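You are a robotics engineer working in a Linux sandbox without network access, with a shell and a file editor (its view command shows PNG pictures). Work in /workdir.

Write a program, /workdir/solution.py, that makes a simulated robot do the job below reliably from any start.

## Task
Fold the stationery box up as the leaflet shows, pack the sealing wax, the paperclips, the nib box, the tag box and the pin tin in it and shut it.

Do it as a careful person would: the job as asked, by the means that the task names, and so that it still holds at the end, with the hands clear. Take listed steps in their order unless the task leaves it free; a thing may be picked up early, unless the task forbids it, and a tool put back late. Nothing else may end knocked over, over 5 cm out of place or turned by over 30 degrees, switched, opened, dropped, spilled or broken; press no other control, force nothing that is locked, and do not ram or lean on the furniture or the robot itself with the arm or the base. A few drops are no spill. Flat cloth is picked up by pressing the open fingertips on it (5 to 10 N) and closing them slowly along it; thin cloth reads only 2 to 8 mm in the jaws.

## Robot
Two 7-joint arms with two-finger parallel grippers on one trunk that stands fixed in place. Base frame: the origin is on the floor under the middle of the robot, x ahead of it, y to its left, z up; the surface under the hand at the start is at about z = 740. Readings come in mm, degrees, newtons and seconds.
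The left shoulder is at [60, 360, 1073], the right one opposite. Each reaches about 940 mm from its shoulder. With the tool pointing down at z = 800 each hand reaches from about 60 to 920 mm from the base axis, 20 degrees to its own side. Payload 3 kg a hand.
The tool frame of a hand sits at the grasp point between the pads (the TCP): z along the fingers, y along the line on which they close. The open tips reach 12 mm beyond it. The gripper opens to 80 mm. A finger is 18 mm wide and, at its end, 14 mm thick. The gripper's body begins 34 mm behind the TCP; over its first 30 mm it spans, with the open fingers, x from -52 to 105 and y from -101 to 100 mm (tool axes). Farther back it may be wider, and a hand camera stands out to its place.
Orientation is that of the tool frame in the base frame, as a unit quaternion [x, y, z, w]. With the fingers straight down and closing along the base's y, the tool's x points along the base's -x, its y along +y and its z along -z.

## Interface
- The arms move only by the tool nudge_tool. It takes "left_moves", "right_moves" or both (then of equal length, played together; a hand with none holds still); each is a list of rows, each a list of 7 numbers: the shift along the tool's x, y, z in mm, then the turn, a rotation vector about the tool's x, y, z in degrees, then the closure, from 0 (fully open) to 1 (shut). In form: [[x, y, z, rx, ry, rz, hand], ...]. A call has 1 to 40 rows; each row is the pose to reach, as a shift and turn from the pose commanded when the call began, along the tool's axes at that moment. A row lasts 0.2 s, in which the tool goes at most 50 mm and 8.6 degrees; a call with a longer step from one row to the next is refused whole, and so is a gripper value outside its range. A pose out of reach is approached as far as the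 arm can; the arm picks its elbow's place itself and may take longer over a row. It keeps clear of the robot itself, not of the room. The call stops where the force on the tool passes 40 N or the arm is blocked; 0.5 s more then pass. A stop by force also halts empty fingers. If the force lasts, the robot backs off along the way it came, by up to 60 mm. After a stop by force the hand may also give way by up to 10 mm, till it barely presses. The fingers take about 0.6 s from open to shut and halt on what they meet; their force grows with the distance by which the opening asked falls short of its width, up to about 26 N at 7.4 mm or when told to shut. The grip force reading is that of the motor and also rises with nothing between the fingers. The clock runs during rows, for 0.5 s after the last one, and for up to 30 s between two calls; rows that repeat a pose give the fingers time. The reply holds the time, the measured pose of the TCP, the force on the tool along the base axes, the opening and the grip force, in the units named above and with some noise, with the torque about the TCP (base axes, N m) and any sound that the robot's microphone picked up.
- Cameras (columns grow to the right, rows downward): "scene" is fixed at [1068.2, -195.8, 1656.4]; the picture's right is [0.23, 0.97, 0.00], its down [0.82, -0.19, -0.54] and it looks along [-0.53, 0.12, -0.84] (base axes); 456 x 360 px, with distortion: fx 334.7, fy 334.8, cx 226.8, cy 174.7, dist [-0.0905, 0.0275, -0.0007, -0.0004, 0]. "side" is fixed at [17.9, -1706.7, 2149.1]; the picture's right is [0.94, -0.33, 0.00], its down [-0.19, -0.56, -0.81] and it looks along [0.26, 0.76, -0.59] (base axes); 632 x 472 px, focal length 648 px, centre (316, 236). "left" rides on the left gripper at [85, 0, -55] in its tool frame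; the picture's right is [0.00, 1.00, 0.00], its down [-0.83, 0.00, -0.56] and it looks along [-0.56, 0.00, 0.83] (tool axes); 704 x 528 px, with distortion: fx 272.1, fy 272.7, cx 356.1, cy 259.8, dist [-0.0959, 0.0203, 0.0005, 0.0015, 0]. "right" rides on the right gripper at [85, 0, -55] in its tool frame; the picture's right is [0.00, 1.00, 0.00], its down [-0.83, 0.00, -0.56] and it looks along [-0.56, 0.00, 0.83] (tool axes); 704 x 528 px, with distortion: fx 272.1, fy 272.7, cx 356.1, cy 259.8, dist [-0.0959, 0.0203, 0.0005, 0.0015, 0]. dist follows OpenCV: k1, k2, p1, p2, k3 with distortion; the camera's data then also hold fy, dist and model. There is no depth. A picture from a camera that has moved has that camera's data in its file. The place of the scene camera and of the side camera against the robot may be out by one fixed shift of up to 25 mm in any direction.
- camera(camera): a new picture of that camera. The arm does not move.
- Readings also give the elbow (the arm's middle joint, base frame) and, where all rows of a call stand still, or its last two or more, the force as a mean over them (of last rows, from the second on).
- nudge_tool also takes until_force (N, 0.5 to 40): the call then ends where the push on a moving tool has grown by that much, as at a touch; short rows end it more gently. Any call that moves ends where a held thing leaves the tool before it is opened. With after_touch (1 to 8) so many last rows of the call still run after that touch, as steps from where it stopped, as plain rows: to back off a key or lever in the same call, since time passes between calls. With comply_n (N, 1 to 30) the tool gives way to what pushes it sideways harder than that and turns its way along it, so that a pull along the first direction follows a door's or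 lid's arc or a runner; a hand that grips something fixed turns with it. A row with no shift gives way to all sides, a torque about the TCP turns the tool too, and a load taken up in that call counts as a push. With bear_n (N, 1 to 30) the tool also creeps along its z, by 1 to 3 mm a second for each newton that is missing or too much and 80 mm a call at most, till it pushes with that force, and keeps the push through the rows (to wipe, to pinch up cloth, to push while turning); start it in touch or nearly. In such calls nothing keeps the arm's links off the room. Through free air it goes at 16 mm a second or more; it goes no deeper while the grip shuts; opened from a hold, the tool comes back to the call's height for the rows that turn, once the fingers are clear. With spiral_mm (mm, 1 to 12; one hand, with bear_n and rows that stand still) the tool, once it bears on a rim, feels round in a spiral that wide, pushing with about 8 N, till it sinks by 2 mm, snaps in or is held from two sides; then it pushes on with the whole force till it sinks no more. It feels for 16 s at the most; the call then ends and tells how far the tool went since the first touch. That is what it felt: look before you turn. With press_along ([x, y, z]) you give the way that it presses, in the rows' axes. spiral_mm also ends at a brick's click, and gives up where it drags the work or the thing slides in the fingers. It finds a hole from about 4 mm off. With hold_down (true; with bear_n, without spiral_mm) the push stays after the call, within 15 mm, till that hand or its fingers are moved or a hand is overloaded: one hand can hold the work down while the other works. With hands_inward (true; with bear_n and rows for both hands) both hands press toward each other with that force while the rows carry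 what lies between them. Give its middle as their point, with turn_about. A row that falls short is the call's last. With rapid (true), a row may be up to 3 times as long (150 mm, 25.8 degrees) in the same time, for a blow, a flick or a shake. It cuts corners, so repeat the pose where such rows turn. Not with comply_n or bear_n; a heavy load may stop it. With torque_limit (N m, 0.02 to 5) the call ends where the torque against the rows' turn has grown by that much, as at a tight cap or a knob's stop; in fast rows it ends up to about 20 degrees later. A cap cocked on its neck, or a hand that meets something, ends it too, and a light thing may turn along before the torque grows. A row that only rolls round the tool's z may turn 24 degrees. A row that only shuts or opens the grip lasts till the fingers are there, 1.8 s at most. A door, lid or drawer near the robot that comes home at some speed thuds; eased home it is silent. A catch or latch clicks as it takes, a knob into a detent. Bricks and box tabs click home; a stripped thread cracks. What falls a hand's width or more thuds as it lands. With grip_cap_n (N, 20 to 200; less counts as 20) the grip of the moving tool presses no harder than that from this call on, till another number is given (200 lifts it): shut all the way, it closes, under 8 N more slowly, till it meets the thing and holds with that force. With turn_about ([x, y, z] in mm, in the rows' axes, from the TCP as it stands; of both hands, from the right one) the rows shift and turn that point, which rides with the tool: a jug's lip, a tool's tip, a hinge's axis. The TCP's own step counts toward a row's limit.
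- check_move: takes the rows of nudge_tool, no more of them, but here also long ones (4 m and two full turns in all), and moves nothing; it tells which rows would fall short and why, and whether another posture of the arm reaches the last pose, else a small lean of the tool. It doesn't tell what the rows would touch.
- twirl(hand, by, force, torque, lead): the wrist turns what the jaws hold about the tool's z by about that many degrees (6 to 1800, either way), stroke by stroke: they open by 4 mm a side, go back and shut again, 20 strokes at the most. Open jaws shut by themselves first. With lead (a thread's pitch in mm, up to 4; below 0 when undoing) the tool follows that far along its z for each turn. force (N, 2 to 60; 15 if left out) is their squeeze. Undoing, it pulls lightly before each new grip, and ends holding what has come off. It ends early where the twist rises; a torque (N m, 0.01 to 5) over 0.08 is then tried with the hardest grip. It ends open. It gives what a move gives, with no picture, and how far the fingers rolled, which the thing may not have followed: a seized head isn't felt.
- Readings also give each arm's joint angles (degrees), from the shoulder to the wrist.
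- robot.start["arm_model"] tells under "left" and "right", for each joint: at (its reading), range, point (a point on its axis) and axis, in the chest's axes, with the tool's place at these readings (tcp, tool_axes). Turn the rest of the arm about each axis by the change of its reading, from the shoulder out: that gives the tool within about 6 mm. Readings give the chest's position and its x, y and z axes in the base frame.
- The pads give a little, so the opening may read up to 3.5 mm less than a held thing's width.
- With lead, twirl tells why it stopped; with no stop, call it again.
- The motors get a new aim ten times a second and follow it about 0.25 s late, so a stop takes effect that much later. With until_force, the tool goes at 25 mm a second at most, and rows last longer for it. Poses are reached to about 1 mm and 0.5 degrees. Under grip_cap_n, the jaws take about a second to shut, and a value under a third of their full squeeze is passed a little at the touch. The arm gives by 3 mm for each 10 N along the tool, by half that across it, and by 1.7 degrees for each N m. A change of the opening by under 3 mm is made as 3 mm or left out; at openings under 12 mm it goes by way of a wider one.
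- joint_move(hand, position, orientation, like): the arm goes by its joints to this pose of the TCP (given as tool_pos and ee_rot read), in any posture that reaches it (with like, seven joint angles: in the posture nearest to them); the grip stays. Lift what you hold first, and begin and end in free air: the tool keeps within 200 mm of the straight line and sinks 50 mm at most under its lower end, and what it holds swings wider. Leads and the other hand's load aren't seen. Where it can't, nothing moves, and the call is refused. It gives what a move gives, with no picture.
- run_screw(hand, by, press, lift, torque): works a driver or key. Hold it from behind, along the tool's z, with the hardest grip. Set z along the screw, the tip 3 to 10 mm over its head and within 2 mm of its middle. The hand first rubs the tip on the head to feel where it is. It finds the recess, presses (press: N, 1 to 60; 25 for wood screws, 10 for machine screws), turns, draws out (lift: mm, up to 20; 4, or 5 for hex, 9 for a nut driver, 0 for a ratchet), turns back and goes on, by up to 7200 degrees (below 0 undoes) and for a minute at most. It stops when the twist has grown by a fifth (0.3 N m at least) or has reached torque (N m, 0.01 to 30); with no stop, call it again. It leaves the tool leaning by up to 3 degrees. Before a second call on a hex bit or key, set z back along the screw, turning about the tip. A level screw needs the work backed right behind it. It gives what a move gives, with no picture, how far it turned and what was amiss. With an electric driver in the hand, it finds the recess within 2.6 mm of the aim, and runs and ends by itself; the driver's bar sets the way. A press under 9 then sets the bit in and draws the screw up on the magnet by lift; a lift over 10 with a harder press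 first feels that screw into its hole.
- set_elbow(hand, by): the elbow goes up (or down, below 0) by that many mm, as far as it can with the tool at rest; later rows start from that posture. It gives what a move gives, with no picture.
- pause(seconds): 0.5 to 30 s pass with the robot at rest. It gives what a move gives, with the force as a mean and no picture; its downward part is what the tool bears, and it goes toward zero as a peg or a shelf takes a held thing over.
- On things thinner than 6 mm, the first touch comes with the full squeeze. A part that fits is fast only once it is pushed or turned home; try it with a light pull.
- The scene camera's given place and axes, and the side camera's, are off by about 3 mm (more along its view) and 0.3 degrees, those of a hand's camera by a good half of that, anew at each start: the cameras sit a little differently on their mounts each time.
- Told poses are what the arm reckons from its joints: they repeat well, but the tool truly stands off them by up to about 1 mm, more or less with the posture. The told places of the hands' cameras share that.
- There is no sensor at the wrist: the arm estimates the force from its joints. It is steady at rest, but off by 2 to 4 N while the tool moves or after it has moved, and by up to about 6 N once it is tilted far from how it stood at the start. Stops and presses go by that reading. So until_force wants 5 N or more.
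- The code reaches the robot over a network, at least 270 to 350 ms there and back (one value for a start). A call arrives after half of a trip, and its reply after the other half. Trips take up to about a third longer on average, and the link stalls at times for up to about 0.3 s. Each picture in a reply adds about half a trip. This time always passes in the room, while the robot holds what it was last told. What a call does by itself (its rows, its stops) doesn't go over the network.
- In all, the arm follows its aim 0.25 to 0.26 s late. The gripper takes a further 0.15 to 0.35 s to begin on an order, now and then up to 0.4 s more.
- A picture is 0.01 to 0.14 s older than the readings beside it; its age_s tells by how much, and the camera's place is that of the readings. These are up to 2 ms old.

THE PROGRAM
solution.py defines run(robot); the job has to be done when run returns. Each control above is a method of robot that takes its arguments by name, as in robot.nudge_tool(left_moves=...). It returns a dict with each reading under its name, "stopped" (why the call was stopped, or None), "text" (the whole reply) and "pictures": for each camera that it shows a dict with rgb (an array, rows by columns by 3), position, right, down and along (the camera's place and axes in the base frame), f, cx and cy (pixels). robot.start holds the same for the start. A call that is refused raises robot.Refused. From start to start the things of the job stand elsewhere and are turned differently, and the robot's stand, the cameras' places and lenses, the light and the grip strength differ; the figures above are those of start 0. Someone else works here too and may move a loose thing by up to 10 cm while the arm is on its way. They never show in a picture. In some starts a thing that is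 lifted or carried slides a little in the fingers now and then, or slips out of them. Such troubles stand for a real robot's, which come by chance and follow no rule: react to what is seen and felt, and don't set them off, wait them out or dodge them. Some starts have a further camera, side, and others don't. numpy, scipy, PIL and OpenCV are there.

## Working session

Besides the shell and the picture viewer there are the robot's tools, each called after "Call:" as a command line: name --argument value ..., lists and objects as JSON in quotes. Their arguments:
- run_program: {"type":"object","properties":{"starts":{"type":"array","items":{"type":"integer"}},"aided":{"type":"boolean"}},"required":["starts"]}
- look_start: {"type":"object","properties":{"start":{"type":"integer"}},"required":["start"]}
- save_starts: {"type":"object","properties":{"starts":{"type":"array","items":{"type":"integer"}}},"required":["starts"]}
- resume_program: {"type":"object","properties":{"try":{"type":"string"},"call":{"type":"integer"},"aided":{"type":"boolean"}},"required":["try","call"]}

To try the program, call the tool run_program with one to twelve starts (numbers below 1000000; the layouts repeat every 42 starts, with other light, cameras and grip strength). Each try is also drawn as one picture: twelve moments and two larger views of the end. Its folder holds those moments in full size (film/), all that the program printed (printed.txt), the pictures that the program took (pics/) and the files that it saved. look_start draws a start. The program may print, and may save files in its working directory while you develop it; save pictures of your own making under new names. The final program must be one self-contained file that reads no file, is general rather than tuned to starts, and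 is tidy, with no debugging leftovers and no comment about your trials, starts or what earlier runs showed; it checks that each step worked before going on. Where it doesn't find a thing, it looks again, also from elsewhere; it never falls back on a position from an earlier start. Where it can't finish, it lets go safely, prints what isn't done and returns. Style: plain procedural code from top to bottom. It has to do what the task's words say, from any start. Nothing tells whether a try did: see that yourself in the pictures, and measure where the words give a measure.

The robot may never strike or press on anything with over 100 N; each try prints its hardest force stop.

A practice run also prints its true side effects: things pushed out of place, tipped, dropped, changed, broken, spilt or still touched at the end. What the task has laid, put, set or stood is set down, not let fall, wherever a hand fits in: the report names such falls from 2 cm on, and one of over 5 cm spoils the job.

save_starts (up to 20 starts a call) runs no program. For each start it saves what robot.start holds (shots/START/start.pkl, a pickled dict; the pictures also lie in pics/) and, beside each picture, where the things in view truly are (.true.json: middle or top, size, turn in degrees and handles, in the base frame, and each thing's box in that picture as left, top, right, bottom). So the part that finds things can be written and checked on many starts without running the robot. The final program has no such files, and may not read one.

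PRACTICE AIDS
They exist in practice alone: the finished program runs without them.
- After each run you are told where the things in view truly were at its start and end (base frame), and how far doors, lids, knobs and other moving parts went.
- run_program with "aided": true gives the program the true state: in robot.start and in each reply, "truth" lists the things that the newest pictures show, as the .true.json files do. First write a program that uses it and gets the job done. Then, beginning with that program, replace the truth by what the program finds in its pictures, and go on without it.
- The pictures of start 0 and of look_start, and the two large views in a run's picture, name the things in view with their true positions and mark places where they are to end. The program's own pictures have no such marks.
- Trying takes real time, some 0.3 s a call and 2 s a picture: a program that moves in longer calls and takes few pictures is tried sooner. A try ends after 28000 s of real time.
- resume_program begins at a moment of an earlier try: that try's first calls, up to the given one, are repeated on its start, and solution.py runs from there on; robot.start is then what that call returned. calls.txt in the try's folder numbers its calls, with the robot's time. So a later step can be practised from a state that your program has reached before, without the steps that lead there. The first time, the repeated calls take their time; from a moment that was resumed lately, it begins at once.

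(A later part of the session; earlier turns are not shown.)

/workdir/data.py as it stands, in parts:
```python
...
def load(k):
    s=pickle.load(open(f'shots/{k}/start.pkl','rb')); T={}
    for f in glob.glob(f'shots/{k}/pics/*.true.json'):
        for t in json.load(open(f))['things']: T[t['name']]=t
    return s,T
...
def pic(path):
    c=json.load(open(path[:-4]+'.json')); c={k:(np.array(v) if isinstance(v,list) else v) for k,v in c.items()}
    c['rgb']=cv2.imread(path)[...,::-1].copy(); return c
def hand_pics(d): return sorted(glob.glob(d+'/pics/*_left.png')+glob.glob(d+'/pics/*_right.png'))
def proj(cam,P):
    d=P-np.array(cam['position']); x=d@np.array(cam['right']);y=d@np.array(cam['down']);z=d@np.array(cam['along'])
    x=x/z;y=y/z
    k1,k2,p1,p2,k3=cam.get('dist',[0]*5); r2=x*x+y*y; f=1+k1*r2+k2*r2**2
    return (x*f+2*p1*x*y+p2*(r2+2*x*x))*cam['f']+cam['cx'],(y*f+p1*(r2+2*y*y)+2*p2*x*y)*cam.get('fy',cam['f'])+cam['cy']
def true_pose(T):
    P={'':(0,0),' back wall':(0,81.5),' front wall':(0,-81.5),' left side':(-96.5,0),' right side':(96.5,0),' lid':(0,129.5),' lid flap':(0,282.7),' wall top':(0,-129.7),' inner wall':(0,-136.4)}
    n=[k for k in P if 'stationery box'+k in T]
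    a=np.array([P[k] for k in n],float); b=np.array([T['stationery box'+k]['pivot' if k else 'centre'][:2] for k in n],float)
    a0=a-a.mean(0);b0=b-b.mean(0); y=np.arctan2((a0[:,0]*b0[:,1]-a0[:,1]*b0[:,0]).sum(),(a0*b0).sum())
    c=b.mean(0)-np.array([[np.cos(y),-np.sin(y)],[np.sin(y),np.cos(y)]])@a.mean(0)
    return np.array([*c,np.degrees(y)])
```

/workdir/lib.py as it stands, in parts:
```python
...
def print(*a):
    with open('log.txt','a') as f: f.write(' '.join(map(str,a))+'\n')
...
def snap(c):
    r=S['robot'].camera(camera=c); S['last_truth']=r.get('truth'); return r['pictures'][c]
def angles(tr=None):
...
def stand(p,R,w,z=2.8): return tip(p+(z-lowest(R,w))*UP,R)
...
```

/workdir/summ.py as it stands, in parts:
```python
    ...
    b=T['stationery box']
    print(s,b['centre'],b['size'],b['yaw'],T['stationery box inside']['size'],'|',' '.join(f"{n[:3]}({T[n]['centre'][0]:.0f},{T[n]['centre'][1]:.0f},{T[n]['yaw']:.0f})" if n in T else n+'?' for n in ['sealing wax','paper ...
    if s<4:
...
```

View /workdir/pics/m6.png

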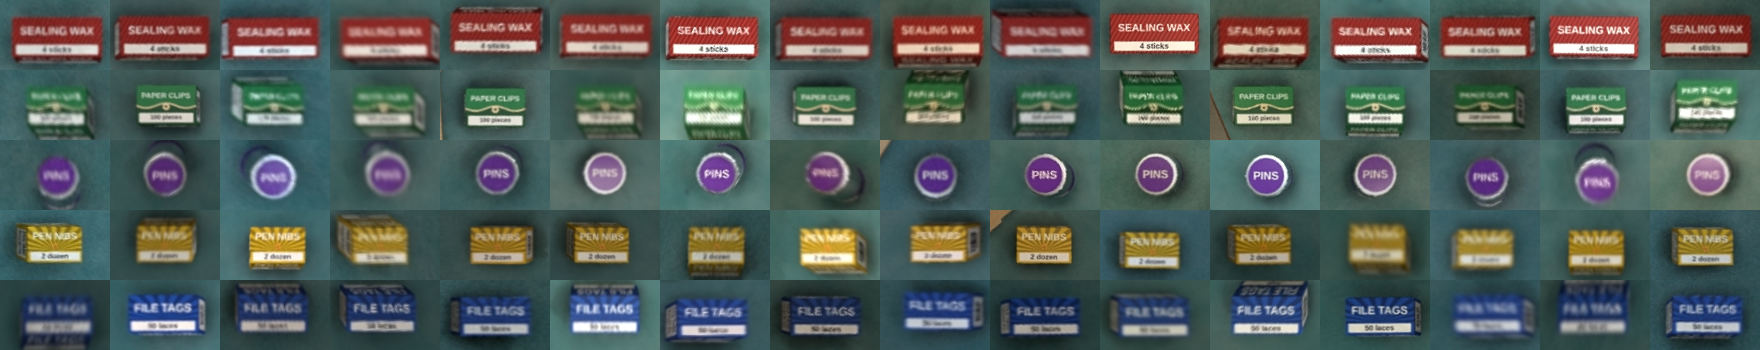

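```bash
cd /workdir && python3 - <<'E'
from data import *
def chroma(rgb):
    a=np.log(cv2.GaussianBlur(rgb.astype('f4'),(0,0),1)+4)
    c=a[...,[0,2]]-a[...,[1]]
    q=c[:335:3,::3].reshape(-1,2); q=q[(q[:,0]<-.1)&(q[:,1]-q[:,0]>.03)]
    m=np.median(q,0)
    for _ in range(5): m=np.median(q[np.linalg.norm(q-m,axis=1)<.15],0)
    return c-m,m
img=np.zeros((800,900,3),'u1'); M=[]; ims=[]
col={'sealing wax':(0,0,255),'paperclips':(0,255,0),'pin tin':(255,0,255),'nib box':(0,255,255),'tag box':(255,100,0),'stationery box':(80,140,200)}
rng=np.random.default_rng(0)
for k in range(46):
    s,T=load(k)
    for h in('left','right'):
        cam=s['pictures'][h]; c,m=chroma(cam['rgb']); M.append((*m,k,h=='left'))
        for n in col:
            t=T[n]; y=np.radians(t['yaw']); u=rng.uniform(-.35,.35,60)*t['size'][0]; v=rng.uniform(-.35,.35,60)*t['size'][1]
            P=np.array([*t['centre'][:2],t['foot_top_z'][1]])+u[...,None]*np.array([np.cos(y),np.sin(y),0])-v[...,None]*np.array([-np.sin(y),np.cos(y),0])
            mx,my=proj(cam,P)
            if mx.min()>0 and mx.max()<703 and my.min()>0 and my.max()<335:
                for a,b in c[my.astype(int),mx.astype(int)]: cv2.circle(img,(int(250+a*230),int(330-b*230)),1,col[n],-1)
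M=np.array(M); print(M.min(0),M.max(0))
for a in np.arange(-1,2.6,.5): cv2.line(img,(int(250+a*230),0),(int(250+a*230),800),(90,90,90)); cv2.putText(img,str(a),(int(250+a*230),15),0,.5,(255,255,255))
for a in np.arange(-2,1.5,.5): cv2.line(img,(0,int(330-a*230)),(900,int(330-a*230)),(90,90,90)); cv2.putText(img,str(a),(0,int(330-a*230)),0,.5,(255,255,255))
o=np.argsort(M[:,0])
for i in [*o[:2],*o[-4:]]:
    s,T=load(int(M[i,2])); cam=s['pictures']['left' if M[i,3] else 'right']; c,m=chroma(cam['rgb'])
    d=np.linalg.norm(c,axis=2); v=cv2.applyColorMap(np.clip(d*400,0,255).astype('u1'),cv2.COLORMAP_JET)
    ims.append(np.vstack([cv2.resize(x[:400],(352,200),interpolation=cv2.INTER_AREA) for x in(cam['rgb'][...,::-1],v)]))
cv2.imwrite('pics/m7.png',np.hstack([img,np.vstack([np.hstack(ims[:3]),np.hstack(ims[3:])])]))
E
```

```text
[-0.48983812 -0.14722013  0.          0.        ] [-0.25232697  0.06385851 45.          1.        ]
```

View /workdir/pics/m7.png

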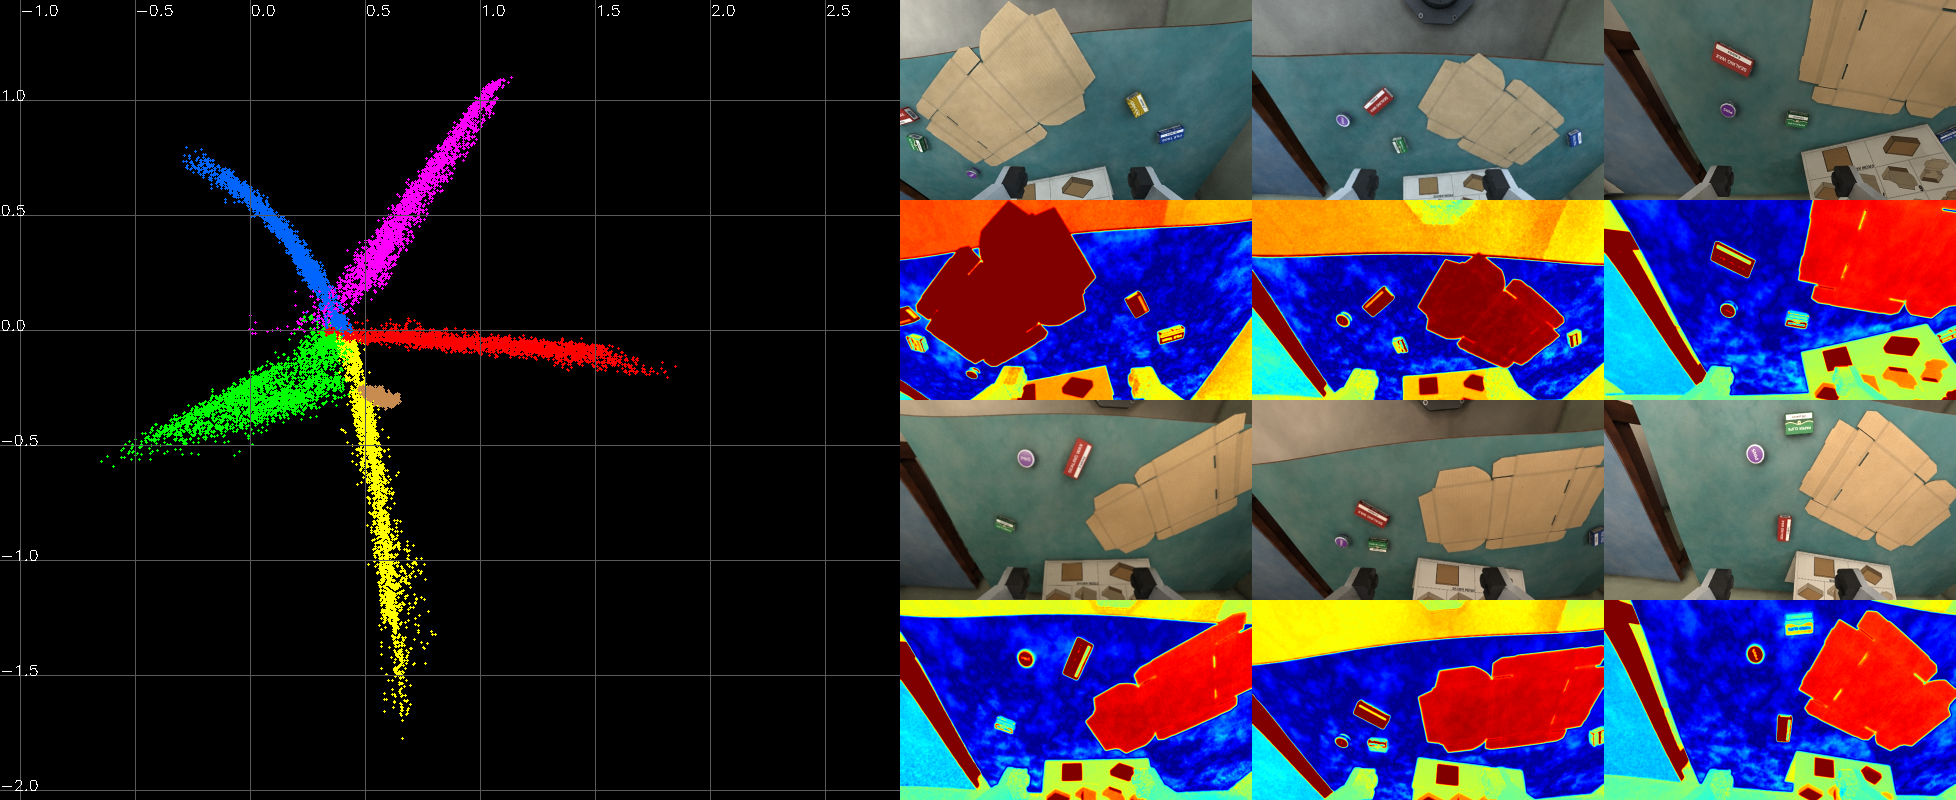

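```bash
cd /workdir
cat > packopt.py <<'E'
import numpy as np,itertools,sys,time
from scipy.optimize import linprog
N=['wax','clips','tin','nib','tag']; SZ=[(90,40),(60,40),(44,44),(55,36),(70,38)]
from scipy.optimize import milp,LinearConstraint,Bounds
def solve(ax,lg,order):
    # ax: closing axis 0/1, lg: grip across long side
    half=[];fing=[]
    for i in range(5):
        g,o=(SZ[i] if lg[i] else SZ[i][::-1]); h=[0,0];h[ax[i]]=g/2;h[1-ax[i]]=o/2;half.append(h)
        f=[9,9];f[ax[i]]=g/2+20;fing.append(f)
    pairs=[(i,j,half[i],half[j]) for i in range(5) for j in range(i)]+[(order[a],order[b],fing[order[a]],half[order[b]]) for a in range(5) for b in range(a)]
    n=11+4*len(pairs);A=[];lo=[]
    def row(d,l):
        r=np.zeros(n)
        for k,v in d: r[k]+=v
        A.append(r);lo.append(l)
    for p,(i,j,a,b) in enumerate(pairs):
        for k,(c,s) in enumerate(((0,1),(0,-1),(1,1),(1,-1))): row([(2*i+c,s),(2*j+c,-s),(10,-1),(11+4*p+k,-300)],a[c]+b[c]-300)
        row([(11+4*p+k,1) for k in range(4)],1)
    lb=np.zeros(n);ub=np.ones(n);lb[10]=1;ub[10]=20
    for i in range(5):
        lb[2*i]=-83+half[i][0];ub[2*i]=83-half[i][0];lb[2*i+1]=-61+half[i][1];ub[2*i+1]=65-half[i][1]
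        c=ax[i];e=half[i][c]+27
        row([(2*i+c,1),(10,-1)],(-95,-73.4)[c]+e);row([(2*i+c,-1),(10,-1)],-(95,76.7)[c]+e)
        if c==1: ub[2*i+1]=min(ub[2*i+1],22)
    cc=np.zeros(n);cc[10]=-1
    r=milp(cc,constraints=LinearConstraint(np.array(A),lo,np.inf),bounds=Bounds(lb,ub),integrality=np.arange(n)>10)
    return (r.x[10],r.x[:10].reshape(5,2)) if r.x is not None else (-1,None)
rng=np.random.default_rng(int(sys.argv[1]));t=time.time();res={};cur=None;cv=-1
while time.time()-t<150:
    if cur is None or rng.random()<.1: c=(tuple(rng.integers(0,2,5)),(0,rng.integers(2),0,rng.integers(2),0),tuple(rng.permutation(5)))
    else:
        a,l,o=map(list,cur);k=rng.integers(3)
        if k==0: a[rng.integers(5)]^=1
        elif k==1: l[rng.choice([1,3])]^=1
        else: i,j=rng.choice(5,2);o[i],o[j]=o[j],o[i]
        c=(tuple(a),tuple(l),tuple(o))
    if c not in res: res[c]=solve(*c)
    v=res[c][0]
    if v>0 and v>cv-rng.exponential(.7): cur,cv=c,v
print(len(res))
seen=set()
for c,(v,x) in sorted(res.items(),key=lambda k:-k[1][0]):
    if v<0 or c[:2] in seen or len(seen)>4: continue
    seen.add(c[:2]);print(round(v,1),[(N[i],'XY'[c[0][i]]+'sl'[c[1][i]],*x[i].round(1).tolist()) for i in c[2]])
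E
python3 packopt.py 1 > /tmp/p1 & python3 packopt.py 2; wait; cat /tmp/p1
```

```text
15360
5.0 [('tag', 'Xs', 44.0, 30.0), ('wax', 'Ys', -38.0, -0.0), ('nib', 'Xl', -35.5, -43.0), ('tin', 'Xs', 41.0, -39.0), ('clips', 'Xl', -33.0, 45.0)]
5.0 [('wax', 'Ys', -38.0, 4.0), ('tag', 'Ys', 47.0, -8.0), ('nib', 'Xl', -35.5, 47.0), ('clips', 'Xl', -33.0, -41.0), ('tin', 'Xs', 39.0, 38.0)]
4.0 [('tag', 'Ys', 48.0, 6.0), ('tin', 'Xs', 42.0, -39.0), ('wax', 'Ys', -38.0, -19.0), ('nib', 'Xl', 36.5, 47.0), ('clips', 'Xs', -44.0, 35.0)]
2.3 [('wax', 'Xs', 20.7, 20.0), ('tag', 'Ys', -48.0, -3.7), ('tin', 'Xs', -43.7, 43.0), ('clips', 'Yl', 63.0, -14.1), ('nib', 'Xl', -38.2, -43.0)]
2.2 [('clips', 'Xs', 3.4, -31.0), ('nib', 'Ys', 55.5, -26.2), ('tin', 'Ys', -61.0, -22.2), ('tag', 'Xs', 44.6, 30.0), ('wax', 'Ys', -27.8, 22.0)]
15360
5.0 [('tag', 'Xs', 44.0, 30.0), ('wax', 'Ys', -38.0, -0.0), ('nib', 'Xl', -35.5, -43.0), ('tin', 'Xs', 41.0, -39.0), ('clips', 'Xl', -33.0, 45.0)]
5.0 [('wax', 'Ys', -38.0, 4.0), ('tag', 'Ys', 47.0, -8.0), ('nib', 'Xl', -35.5, 47.0), ('clips', 'Xl', -33.0, -41.0), ('tin', 'Xs', 39.0, 38.0)]
4.0 [('tag', 'Ys', 48.0, 6.0), ('nib', 'Xl', 36.5, 47.0), ('tin', 'Xs', 42.0, -39.0), ('wax', 'Ys', -38.0, -22.4), ('clips', 'Xs', -44.0, 35.0)]
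2.3 [('wax', 'Xs', 20.7, 20.0), ('clips', 'Yl', 63.0, 7.3), ('tag', 'Ys', -48.0, -3.7), ('tin', 'Xs', -43.7, 43.0), ('nib', 'Xl', -38.2, -43.0)]
2.2 [('clips', 'Xl', 4.2, -41.0), ('tin', 'Ys', 61.0, -22.2), ('nib', 'Ys', -55.5, -26.2), ('tag', 'Xs', -46.8, 30.0), ('wax', 'Ys', 19.4, 22.0)]
```

```bash
cd /workdir
mkdir -p src && cat > src/10_model.py <<'E'
"""Folds the stationery box, packs the five things in it and shuts it.

The hand cameras find the table, the blank and the things. Things that lie in
the way are put aside and the blank is slid square in front of the robot. One
hand then holds the card while the other folds it. Card springs back, so each
crease is bent further than it is to stand. After every step both cameras
measure the box again, and a step that did not take is repeated.

Box frame: the origin is on the table under the middle of the box's floor, y
runs toward the lid and z up. Lengths are in mm, angles in degrees.
"""
from types import SimpleNamespace

import cv2
import numpy as np
from scipy import ndimage
from scipy.spatial.transform import Rotation

EX, EY, UP = np.eye(3)
SIDE_OF = {'left': 1, 'right': -1}
TABLE = 740.0
CARD = 2.8

# Hinge lines and panel lengths of the flat blank.
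SIDE_X, SIDE_LENGTH = 96.5, 48.5
EAR_Y = 78.1
WALL_Y, WALL_LENGTH = 81.5, 48.1
ROLL_WIDTH = 6.7
LID_Y, LID_LENGTH = 129.5, 153.2
WING_X, WING_LENGTH = 92.0, 40.0
FLAP_Y, FLAP_LENGTH = 282.7, 40.3

# name: parent, a point of the hinge, the way out from the hinge, outline.
# Names that end in + or - are the mirrored panels at positive and negative x.
PANELS = {
    'floor': (None, (0, 0), (0, 1), [(96.5, -81.5), (96.5, 81.5)]),
    'front': ('floor', (0, -81.5), (0, -1), [(97, -81.5), (97, -129.7)]),
    'roll': ('front', (0, -129.7), (0, -1), [(95, -129.7), (95, -136.4)]),
    'inner': ('roll', (0, -136.4), (0, -1), [(94, -136.4), (91, -182.5)]),
    'back': ('floor', (0, 81.5), (0, 1), [(97, 81.5), (97, 129.5)]),
    'lid': ('back', (0, 129.5), (0, 1), [(92, 129.5), (92, 282.7)]),
    'flap': ('lid', (0, 282.7), (0, 1), [(87, 282.7), (75.5, 323)]),
    'side+': ('floor', (96.5, 0), (1, 0),
              [(96.5, -78.1), (145, -78.1), (145, 78.1), (96.5, 78.1)]),
    'front ear+': ('side+', (0, -78.1), (0, -1),
                   [(99, -78.1), (143, -78.1), (143, -125), (130, -138), (103, -138)]),
    'back ear+': ('side+', (0, 78.1), (0, 1),
                  [(99, 78.1), (143, 78.1), (143, 120), (130, 133), (103, 133)]),
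    'tab+': ('inner', (0, -182.5), (0, -1),
             [(35, -182.5), (71, -182.5), (70, -185.5), (36, -185.5)]),
    'wing+': ('lid', (92, 0), (1, 0),
              [(92, 136.5), (100, 141), (109, 148), (119, 160), (132, 182), (132, 260), (92, 275)]),
}

# name: length, width, height.
THINGS = {
    'sealing wax': (90, 40, 18),
    'paperclips': (60, 40, 20),
    'nib box': (55, 36, 18),
    'tag box': (70, 38, 18),
    'pin tin': (44, 44, 20),
}

job = SimpleNamespace()


class Trouble(Exception):
    """A step did not go as it should."""


# ---------------------------------------------------------------- geometry

def vec(*values):
    return np.array(values, float)


def unit(v):
    return v / np.linalg.norm(v)


def cos_sin(angle):
    return np.cos(np.radians(angle)), np.sin(np.radians(angle))


def turn(axis, angle):
    return cv2.Rodrigues(np.radians(angle) * np.array(axis, float))[0]


def panel_name(kind, out):
    return kind + ('+' if out[0] > 0 else '-')


def all_panels():
    """The panels of the whole blank: name, parent, hinge point, hinge axis, corners."""
    panels = []
    for name, (parent, hinge, out, outline) in PANELS.items():
        paired = name.endswith('+')
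        if not paired:
            outline = outline + [(-x, y) for x, y in outline]
        for sign, mark in ((1, '+'), (-1, '-'))[:1 + paired]:
            corners = np.array([(sign * x, y, z) for x, y in outline for z in (0, CARD)])
            panels.append((name.replace('+', mark), parent and parent.replace('+', mark),
                           vec(sign * hinge[0], hinge[1], CARD / 2),
                           np.cross(vec(sign * out[0], out[1], 0), UP), corners))
    return panels


BLANK = all_panels()


def frame_of(state):
    return vec(state['x'], state['y'], TABLE + state.get('z', 0)), turn(UP, state['yaw'])


def solids_of(name, state):
    """The corners, in the base frame, of the convex solids that make up the box or a thing."""
    origin, axes = frame_of(state)
    if name in THINGS:
        length, width, height = THINGS[name]
        if name == 'pin tin':
            outline = [cos_sin(angle) for angle in range(0, 360, 15)]
        else:
            outline = [(1, 1), (1, -1), (-1, -1), (-1, 1)]
        corners = [(x * length / 2, y * width / 2, z) for x, y in outline for z in (0, height)]
        return [origin + np.array(corners) @ axes.T]
    frames, solids = {None: (origin, axes)}, []
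    for panel, parent, hinge, axis, corners in BLANK:
        origin, axes = frames[parent]
        folded = axes @ turn(axis, state.get(panel, 0))
        frames[panel] = origin + (axes - folded) @ hinge, folded
        solids.append(frames[panel][0] + corners @ folded.T)
    return solids


E
cat > src/20_vision.py <<'E'
# ------------------------------------------------------------------ vision

CELL = 5
GRID = np.stack(np.meshgrid(np.arange(250., 1100, CELL), np.arange(-750., 950, CELL), TABLE,
                            indexing='ij'), -1)[:, :, 0]


def table_tint(tint):
    """The commonest colour among the teal pixels."""
    teal = tint[(tint[:, 0] < -0.1) & (tint[:, 1] > tint[:, 0] + 0.03)]
    if len(teal) < 1000:
        raise Trouble('the table is not in view')
    middle = np.median(teal, 0)
    for _ in range(5):
        middle = np.median(teal[np.linalg.norm(teal - middle, axis=1) < 0.15], 0)
    return middle


def make_view(hand, picture):
    """A hand camera's picture without distortion, sorted by colour relative to the table's."""
    lens = np.array([[picture['f'], 0, picture['cx']],
                     [0, picture.get('fy', picture['f']), picture['cy']], [0, 0, 1]])
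    rgb = cv2.undistort(np.asarray(picture['rgb'], np.float32), lens,
                        np.array(picture.get('dist', np.zeros(5)), float))
    rows, columns = np.indices(rgb.shape[:2])
    across, down = (columns - lens[0, 2]) / lens[0, 0], (rows - lens[1, 2]) / lens[1, 1]
    past_fingers = (down < 0.25) | (abs(across) < 0.33) & (down < 0.68)

    logs = np.log(cv2.GaussianBlur(rgb, (0, 0), 1) + 4)
    tint = logs[..., [0, 2]] - logs[..., [1]]
    if hand not in job.table_tint:
        job.table_tint[hand] = table_tint(tint[past_fingers])
    red, blue = np.moveaxis(tint - job.table_tint[hand], -1, 0)
    balanced = (rgb + 4) / np.exp(np.insert(job.table_tint[hand], 1, 0))
    colours = {
        'table': np.hypot(red, blue) < 0.15,
        'box': (abs(red - 0.68) < 0.23) & (abs(blue + 0.53 * red) < 0.13),
        'sealing wax': (red > 0.85) & (abs(blue + 0.06) < 0.15),
        'paperclips': (red < 0.25) & (blue < -0.17),
        'nib box': (abs(red - 0.55) < 0.3) & (blue < -0.7),
        'tag box': (red < 0.25) & (blue > 0.3),
        'pin tin': (red > 0.45) & (blue > 0.25),
    }
    return SimpleNamespace(
        hand=hand, lens=lens, position=np.array(picture['position'], float),
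        axes=np.array([picture[key] for key in ('right', 'down', 'along')], float),
        clear=past_fingers, colours={name: mask & past_fingers for name, mask in colours.items()},
        contrast=cv2.GaussianBlur(balanced, (0, 0), 0.7).std(axis=2))


def take_view(hand):
    return make_view(hand, job.robot.camera(camera=hand)['pictures'][hand])


def project(view, points, state=None):
    """Pixels of base-frame points. Keys (hand, 0..5) hold the error of a camera's mount."""
    mount = [(state or {}).get((view.hand, k), job.mount.get((view.hand, k), 0.)) for k in range(6)]
    seen = ((points - view.position) @ view.axes.T - mount[:3]) @ turn(mount[3:], 0.1)
    return seen[..., :2] / np.maximum(seen[..., 2:], 10) * np.diag(view.lens)[:2] + view.lens[:2, 2]


def sample(image, pixels, order=0):
    return ndimage.map_coordinates(image, [pixels[..., 1], pixels[..., 0]], order=order)


def fill(shape, outlines):
    mask = np.zeros(shape, np.uint8)
    for outline in outlines:
        cv2.fillConvexPoly(mask, cv2.convexHull(np.int32(np.round(outline * 16))), 1, shift=4)
    return mask


def outlines_of(view, solids, state=None):
    pixels = project(view, np.vstack(solids), state)
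    return np.split(pixels, np.cumsum([len(solid) for solid in solids])[:-1])


def figure_and_ground(view, name):
    """The pixels that may belong to the box or a thing, and those that surely do not."""
    if name == 'box':
        return view.colours['box'], view.colours['table']
    ground = np.any([mask for other, mask in view.colours.items() if other != name], axis=0)
    return view.clear & ~ground, ground


def evidence_of(views, name):
    """For each view, 1 where the picture speaks for the figure and -1 where against it."""
    return [np.subtract(*figure_and_ground(view, name), dtype=np.float32) for view in views]


def overlap(views, evidence, name, state):
    solids = solids_of(name, state)
    masks = [fill(image.shape, outlines_of(view, solids)) for view, image in zip(views, evidence)]
    return sum(cv2.mean(image, mask)[0] * cv2.countNonZero(mask)
               for image, mask in zip(evidence, masks))


def search(views, name, state, steps):
    """Climbs to the state whose silhouette best covers the figure in the views."""
    evidence = evidence_of(views, name)
    best = overlap(views, evidence, name, state)
    for scale in (1, 0.5, 0.25):
        for _ in range(25):
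            before = best
            for key, step in steps.items():
                for change in (scale * step, -scale * step):
                    trial = {**state, key: state[key] + change}
                    score = overlap(views, evidence, name, trial)
                    if score > best + 2:
                        best, state = score, trial
            if best == before:
                break
    return state, best


def edge_matches(view, name, state, reach):
    """Points of the silhouette, each with the way to the nearest edge in the picture.

    Returns their weights on the solids' corners, their normals and the ways in pixels.
    """
    outlines = outlines_of(view, solids_of(name, state), state)
    corners = np.vstack(outlines)
    weights, normals, first = [], [], 0
    for outline in outlines:
        hull = first + cv2.convexHull(np.float32(outline), returnPoints=False).ravel()
        first += len(outline)
        for a, b in zip(hull, np.roll(hull, -1)):
            along = corners[b] - corners[a]
            count = int(min(np.linalg.norm(along) / 3, 200))
            rows = np.zeros((count, len(corners)))
            rows[:, b] = (np.arange(count) + 0.5) / max(count, 1)
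            rows[:, a] = 1 - rows[:, b]
            weights.append(rows)
            normals.append(np.tile(unit(vec(along[1], -along[0]) + 1e-9), (count, 1)))
    weights, normals = np.vstack(weights), np.vstack(normals)
    points = weights @ corners
    offsets = np.arange(-reach - 4, reach + 4.1, 0.5)
    lines = points[:, None] + offsets[:, None] * normals[:, None]
    figure, ground = (sample(mask.view(np.uint8), lines) for mask in figure_and_ground(view, name))
    fall = np.maximum(-np.gradient(sample(view.contrast, lines, 1), axis=1), 0)
    strength = fall * np.roll(figure, 5, 1) * np.roll(ground, -7, 1) * (abs(offsets) <= reach)
    peak = offsets[np.argmax(strength / (reach + abs(offsets)), axis=1)]
    window = fall ** 2 * (abs(offsets - peak[:, None]) <= 1.5) + 1e-9
    ways = window @ offsets / window.sum(axis=1)
    covered = sample(fill(view.clear.shape, outlines), points + 3 * normals)
    keep = (strength.max(axis=1) > 0.2) & (covered == 0)
    return weights[keep], normals[keep], ways[keep]


def along_normals(views, matches, name, state):
    corners = np.vstack(solids_of(name, state))
    return np.concatenate([((weights @ project(view, corners, state)) * normals).sum(axis=1)
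                           for view, (weights, normals, _) in zip(views, matches)])


def refine(views, name, state, spreads):
    """Fits the keys of spreads to the edges in the views; also tells how many points agree."""
    start, stiffness = state, 1 / np.array(list(spreads.values()), float) ** 2
    for reach in (8, 5, 3, 3):
        matches = [edge_matches(view, name, state, reach) for view in views]
        ways = np.concatenate([match[2] for match in matches])
        here = along_normals(views, matches, name, state)
        slopes = np.column_stack([
            10 * (along_normals(views, matches, name, {**state, key: state[key] + 0.1}) - here)
            for key in spreads])
        gone = np.array([state[key] - start[key] for key in spreads])
        change = np.zeros(len(spreads))
        for _ in range(5):
            trusted = slopes.T / (1 + ((ways - slopes @ change) * 4 / reach) ** 2)
            change = np.linalg.solve(trusted @ slopes + np.diag(stiffness),
                                     trusted @ ways - stiffness * gone)
        state = {**state, **{key: state[key] + step for key, step in zip(spreads, change)}}
    return state, int((abs(ways - slopes @ change) < 1.5).sum())


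def from_above(views, colour, height=0):
    """The cells of GRID at which some view shows the colour at that height over the table."""
    return np.any([sample(view.colours[colour].view(np.uint8), project(view, GRID + height * UP))
                   for view in views], axis=0)


def footprint(solids):
    cells = [((solid - GRID[0, 0]) / CELL)[:, 1::-1] for solid in solids]
    return fill(GRID.shape[:2], cells) > 0


def distance_to(cells):
    return CELL * ndimage.distance_transform_edt(~cells) if cells.any() else np.full(cells.shape, 1e3)


def patches(cells):
    """The connected parts of the cells, largest first."""
    labels, _ = ndimage.label(cells)
    return [labels == k + 1 for k in np.argsort(-np.bincount(labels.ravel())[1:])[:6]]


def find_blank(views):
    """Finds the flat blank, and on its outline how the cameras sit on their mounts."""
    card = patches(ndimage.binary_opening(from_above(views, 'box'), iterations=4))
    if not card or card[0].sum() * CELL ** 2 < 60000:
        raise Trouble('the blank is not in view')
    points = GRID[card[0]]
    long_axis = np.linalg.eigh(np.cov(points.T))[1][:, -1]
    guesses = []
    for to_lid in (long_axis, -long_axis):
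        x, y, _ = points.mean(axis=0) - 60 * to_lid
        guess = {'x': x, 'y': y, 'yaw': np.degrees(np.arctan2(-to_lid[0], to_lid[1]))}
        guesses.append(search(views, 'box', guess, {'x': 8, 'y': 8, 'yaw': 3}))
    mount = {(hand, k): 0. for hand in SIDE_OF for k in range(6)}
    state = {**max(guesses, key=lambda guess: guess[1])[0], **mount}
    state, agreeing = refine(views, 'box', state,
                             {'x': 20, 'y': 20, 'yaw': 10, **dict.fromkeys(mount, 0.5)})
    if agreeing < 500:
        raise Trouble('the outline of the blank is unclear')
    job.mount = {key: state.pop(key) for key in mount}
    job.box = state


def find_table(views):
    """Maps the table top."""
    bare, blank = from_above(views, 'table'), footprint(solids_of('box', job.box))
    top = patches(ndimage.binary_opening(bare | (distance_to(blank) < 12), iterations=2))[0]
    job.bare = top & bare
    job.top = footprint([GRID[ndimage.binary_opening(job.bare)]])


def find_thing(views, name, region, height=0):
    """Where the thing lies in the region, or None."""
    length, width, tall = THINGS[name]
    coloured = ndimage.binary_closing(from_above(views, name, height + tall) & region, iterations=2)
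    for patch in patches(coloured)[:3]:
        if patch.sum() * CELL ** 2 < 0.12 * length * width:
            break
        x, y, _ = GRID[patch].mean(axis=0)
        guesses = [search(views, name, {'x': x, 'y': y, 'z': height, 'yaw': yaw},
                          {'x': 6, 'y': 6, 'yaw': 16}) for yaw in (0, 60, 120)]
        state, score = max(guesses, key=lambda guess: guess[1])
        whole = overlap(views, [np.float32(view.clear) for view in views], name, state)
        if score > 0.3 * whole > 0:
            return refine(views, name, state, {'x': 3, 'y': 3, 'yaw': 5})[0]
    return None


E
cat > tv.py <<'E'
import time,sys
from data import *
exec(open('src/10_model.py').read()+open('src/20_vision.py').read())
np.set_printoptions(suppress=True,precision=1,linewidth=200)
ims=[];acc=0
for d in sorted(glob.glob('runs/072_*')):
    k=int(d.split('start')[1]); s,T=load(k%42); job.table_tint={}; job.mount={}
    t=time.time(); fs=[f for f in hand_pics(d) if '/000' not in f]
    views=[make_view(f.split('_')[-1][:-4],pic(f)) for f in fs]
    find_blank(views); find_table(views); tp=true_pose(T); b=job.box
    e=np.array([b['x'],b['y'],b['yaw']])-tp; e[2]=(e[2]+180)%360-180
    t1=time.time()-t; E=[]; flat=job.bare|footprint(solids_of('box',b))
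    for n in THINGS:
        r=find_thing(views,n,job.top)
        E.append(None if r is None else [round(r['x']-T[n]['centre'][0],1),round(r['y']-T[n]['centre'][1],1),round((r['yaw']-T[n]['yaw']+90)%180-90)*(n!='pin tin')])
        if r: flat|=distance_to(footprint(solids_of(n,r)))<20
    print(k,e,np.array(list(job.mount.values())),f'{t1:.1f} {time.time()-t:.1f}\n   ',' '.join(str(np.array(x)) for x in E))
    im=np.zeros(GRID.shape,'u1'); im[job.top]=(0,0,200); im[flat]=(0,200,200); im[job.bare]=(120,120,40)
    for x in(400,500,600,700,800,900): im[(x-250)//5,::4]=255
    for y in(-600,-400,-200,0,200,400,600): im[::4,(y+750)//5]=255
    im=im[::-1,::-1].copy(); cv2.putText(im,str(k),(2,14),0,.5,(255,255,255)); ims.append(im)
    v,u=np.meshgrid(np.arange(-200*3,340*3)/3,np.arange(-160*3,160*3)/3); o,A=frame_of(b)
    P=o+np.stack([u,v,0*u+2.8],-1)@A.T
    for f,w in list(zip(fs,views))[2:]:
        c=pic(f); rgb=cv2.undistort(c['rgb'],w.lens,c['dist']); q=project(w,P).astype('f4')
        acc=acc+cv2.remap(np.dstack([rgb*w.clear[...,None],w.clear]).astype('f4'),q[...,0],q[...,1],cv2.INTER_LINEAR)
cv2.imwrite('pics/m8.png',np.vstack([np.hstack(ims[:5]),np.hstack(ims[5:])]))
acc=acc+acc[::-1]; o=(acc[...,2::-1]/acc[...,3:]).astype('u1')[480+90:].copy()
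for n,p,h,a,c in BLANK:
    for x,y,z in c: cv2.circle(o,(int(round((y+200)*3)),int(round((x-30)*3))),1,(0,0,255),-1)
for k in range(-200,350,10): cv2.line(o,((k+200)*3,390),((k+200)*3,384 if k%50 else 375),(255,255,255))
cv2.imwrite('pics/m9.png',o)
E
python3 tv.py
```

```text
103 [0.5 0.3 0.1] [ 0.2  0.2  0.7  0.4  2.1  0.5  0.6  1.2 -0.9 -1.3  1.9  1.5] 0.6 1.3
    [ 0.9 -0.6  0. ] [ 0.4 -0.8 -1. ] [0.6 1.2 0. ] [-0.5  0.7  0. ] [1.  0.4 0. ]
106 [ 0.9  0.6 -0. ] [ 1.9 -0.9 -0.9 -0.4  0.9  0.3  0.9 -0.3  0.4  0.3  0.2  0.3] 0.5 1.3
    [0.3 0.5 0. ] [-0.3 -0.  -1. ] [-0.2  0.4  0. ] [-0.6  0.   0. ] [-2.1 -2.2  0. ]
107 [0.7 0.6 0.1] [-0.3 -0.  -0.5 -0.5  0.4 -0.4  0.5 -1.  -2.3 -0.8  2.1 -0.7] 0.5 1.3
    [0.2 0.  0. ] [-0.5 -0.5  2. ] [-0.1 -0.3  0. ] [0.1 0.3 0. ] [-0.4  1.6  0. ]
112 [-0.1 -0.7 -0. ] [ 2.3 -1.3 -1.5  0.5  2.9 -0.4 -1.8 -1.2 -2.9 -1.5  1.   0.2] 0.6 1.4
    [-1.  -0.1  0. ] [-3.1  0.4  0. ] [-0.4 -2.2 -1. ] [-2.6 -2.4  0. ] [-0.6 -1.2  0. ]
122 [-0.5  1.   0.2] [ 1.2 -0.3  1.1 -1.   1.   0.7 -1.9 -0.4  1.9 -1.1 -0.9 -0.2] 0.5 1.3
    [-0.2  0.8  1. ] [ 0.5 -0.7  0. ] [-1.8  0.7  0. ] [-2.4  1.   1. ] [1.3 2.5 0. ]
124 [ 0.6 -0.9  0.1] [ 1.9  0.   1.1  0.4  2.5  0.1 -1.2 -0.9 -2.  -0.5  0.1 -1. ] 0.5 1.3
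    [ 0.3 -0.2  0. ] [-0.3 -2.   0. ] [-1.3 -0.5  0. ] [-1.9 -0.4  1. ] [-0.8 -1.4  0. ]
85 [ 0.9  0.1 -0.1] [ 0.7 -0.9  1.3 -0.5  0.9  0.3 -0.6 -0.4  0.9 -0.1 -0.7  0.6] 0.5 1.3
    [ 0.4 -0.2  0. ] [-0.4 -0.9  0. ] [0.8 1.7 0. ] [ 0.3 -0.1  0. ] [0.6 0.1 0. ]
87 [0.  0.  0.1] [ 0.2 -0.1  1.3 -0.6  0.8 -0.7  0.4 -1.7 -1.1 -0.3  0.9 -1.4] 0.5 1.2
    [-0.6  1.   0. ] [-0.2  1.  -1. ] [ 0.2 -0.4  0. ] [-1.3 -0.3  0. ] [-1.   1.2  0. ]
91 [ 0.9 -0.4 -0.1] [ 1.9 -1.4 -0.7 -0.2  1.3  0.2  0.2 -0.9 -0.5  0.3  0.4 -1.2] 0.5 1.2
    [-0.5 -1.   0. ] [-1.9 -0.2 -1. ] [-0.   0.4  0. ] [-0.  -0.1  0. ] [-0.4 -0.9  0. ]
99 [-0.1 -0.3 -0. ] [ 1.3 -0.7 -1.2 -0.5 -0.4 -0.5 -0.6 -0.2 -0.8  0.2 -0.4 -0. ] 0.5 1.2
    [ 0.4 -0.5  0. ] [-0.8 -0.  -1. ] [ 0.  -0.2  0. ] [1.2 0.6 0. ] [ 0.9 -0.   0. ]
```

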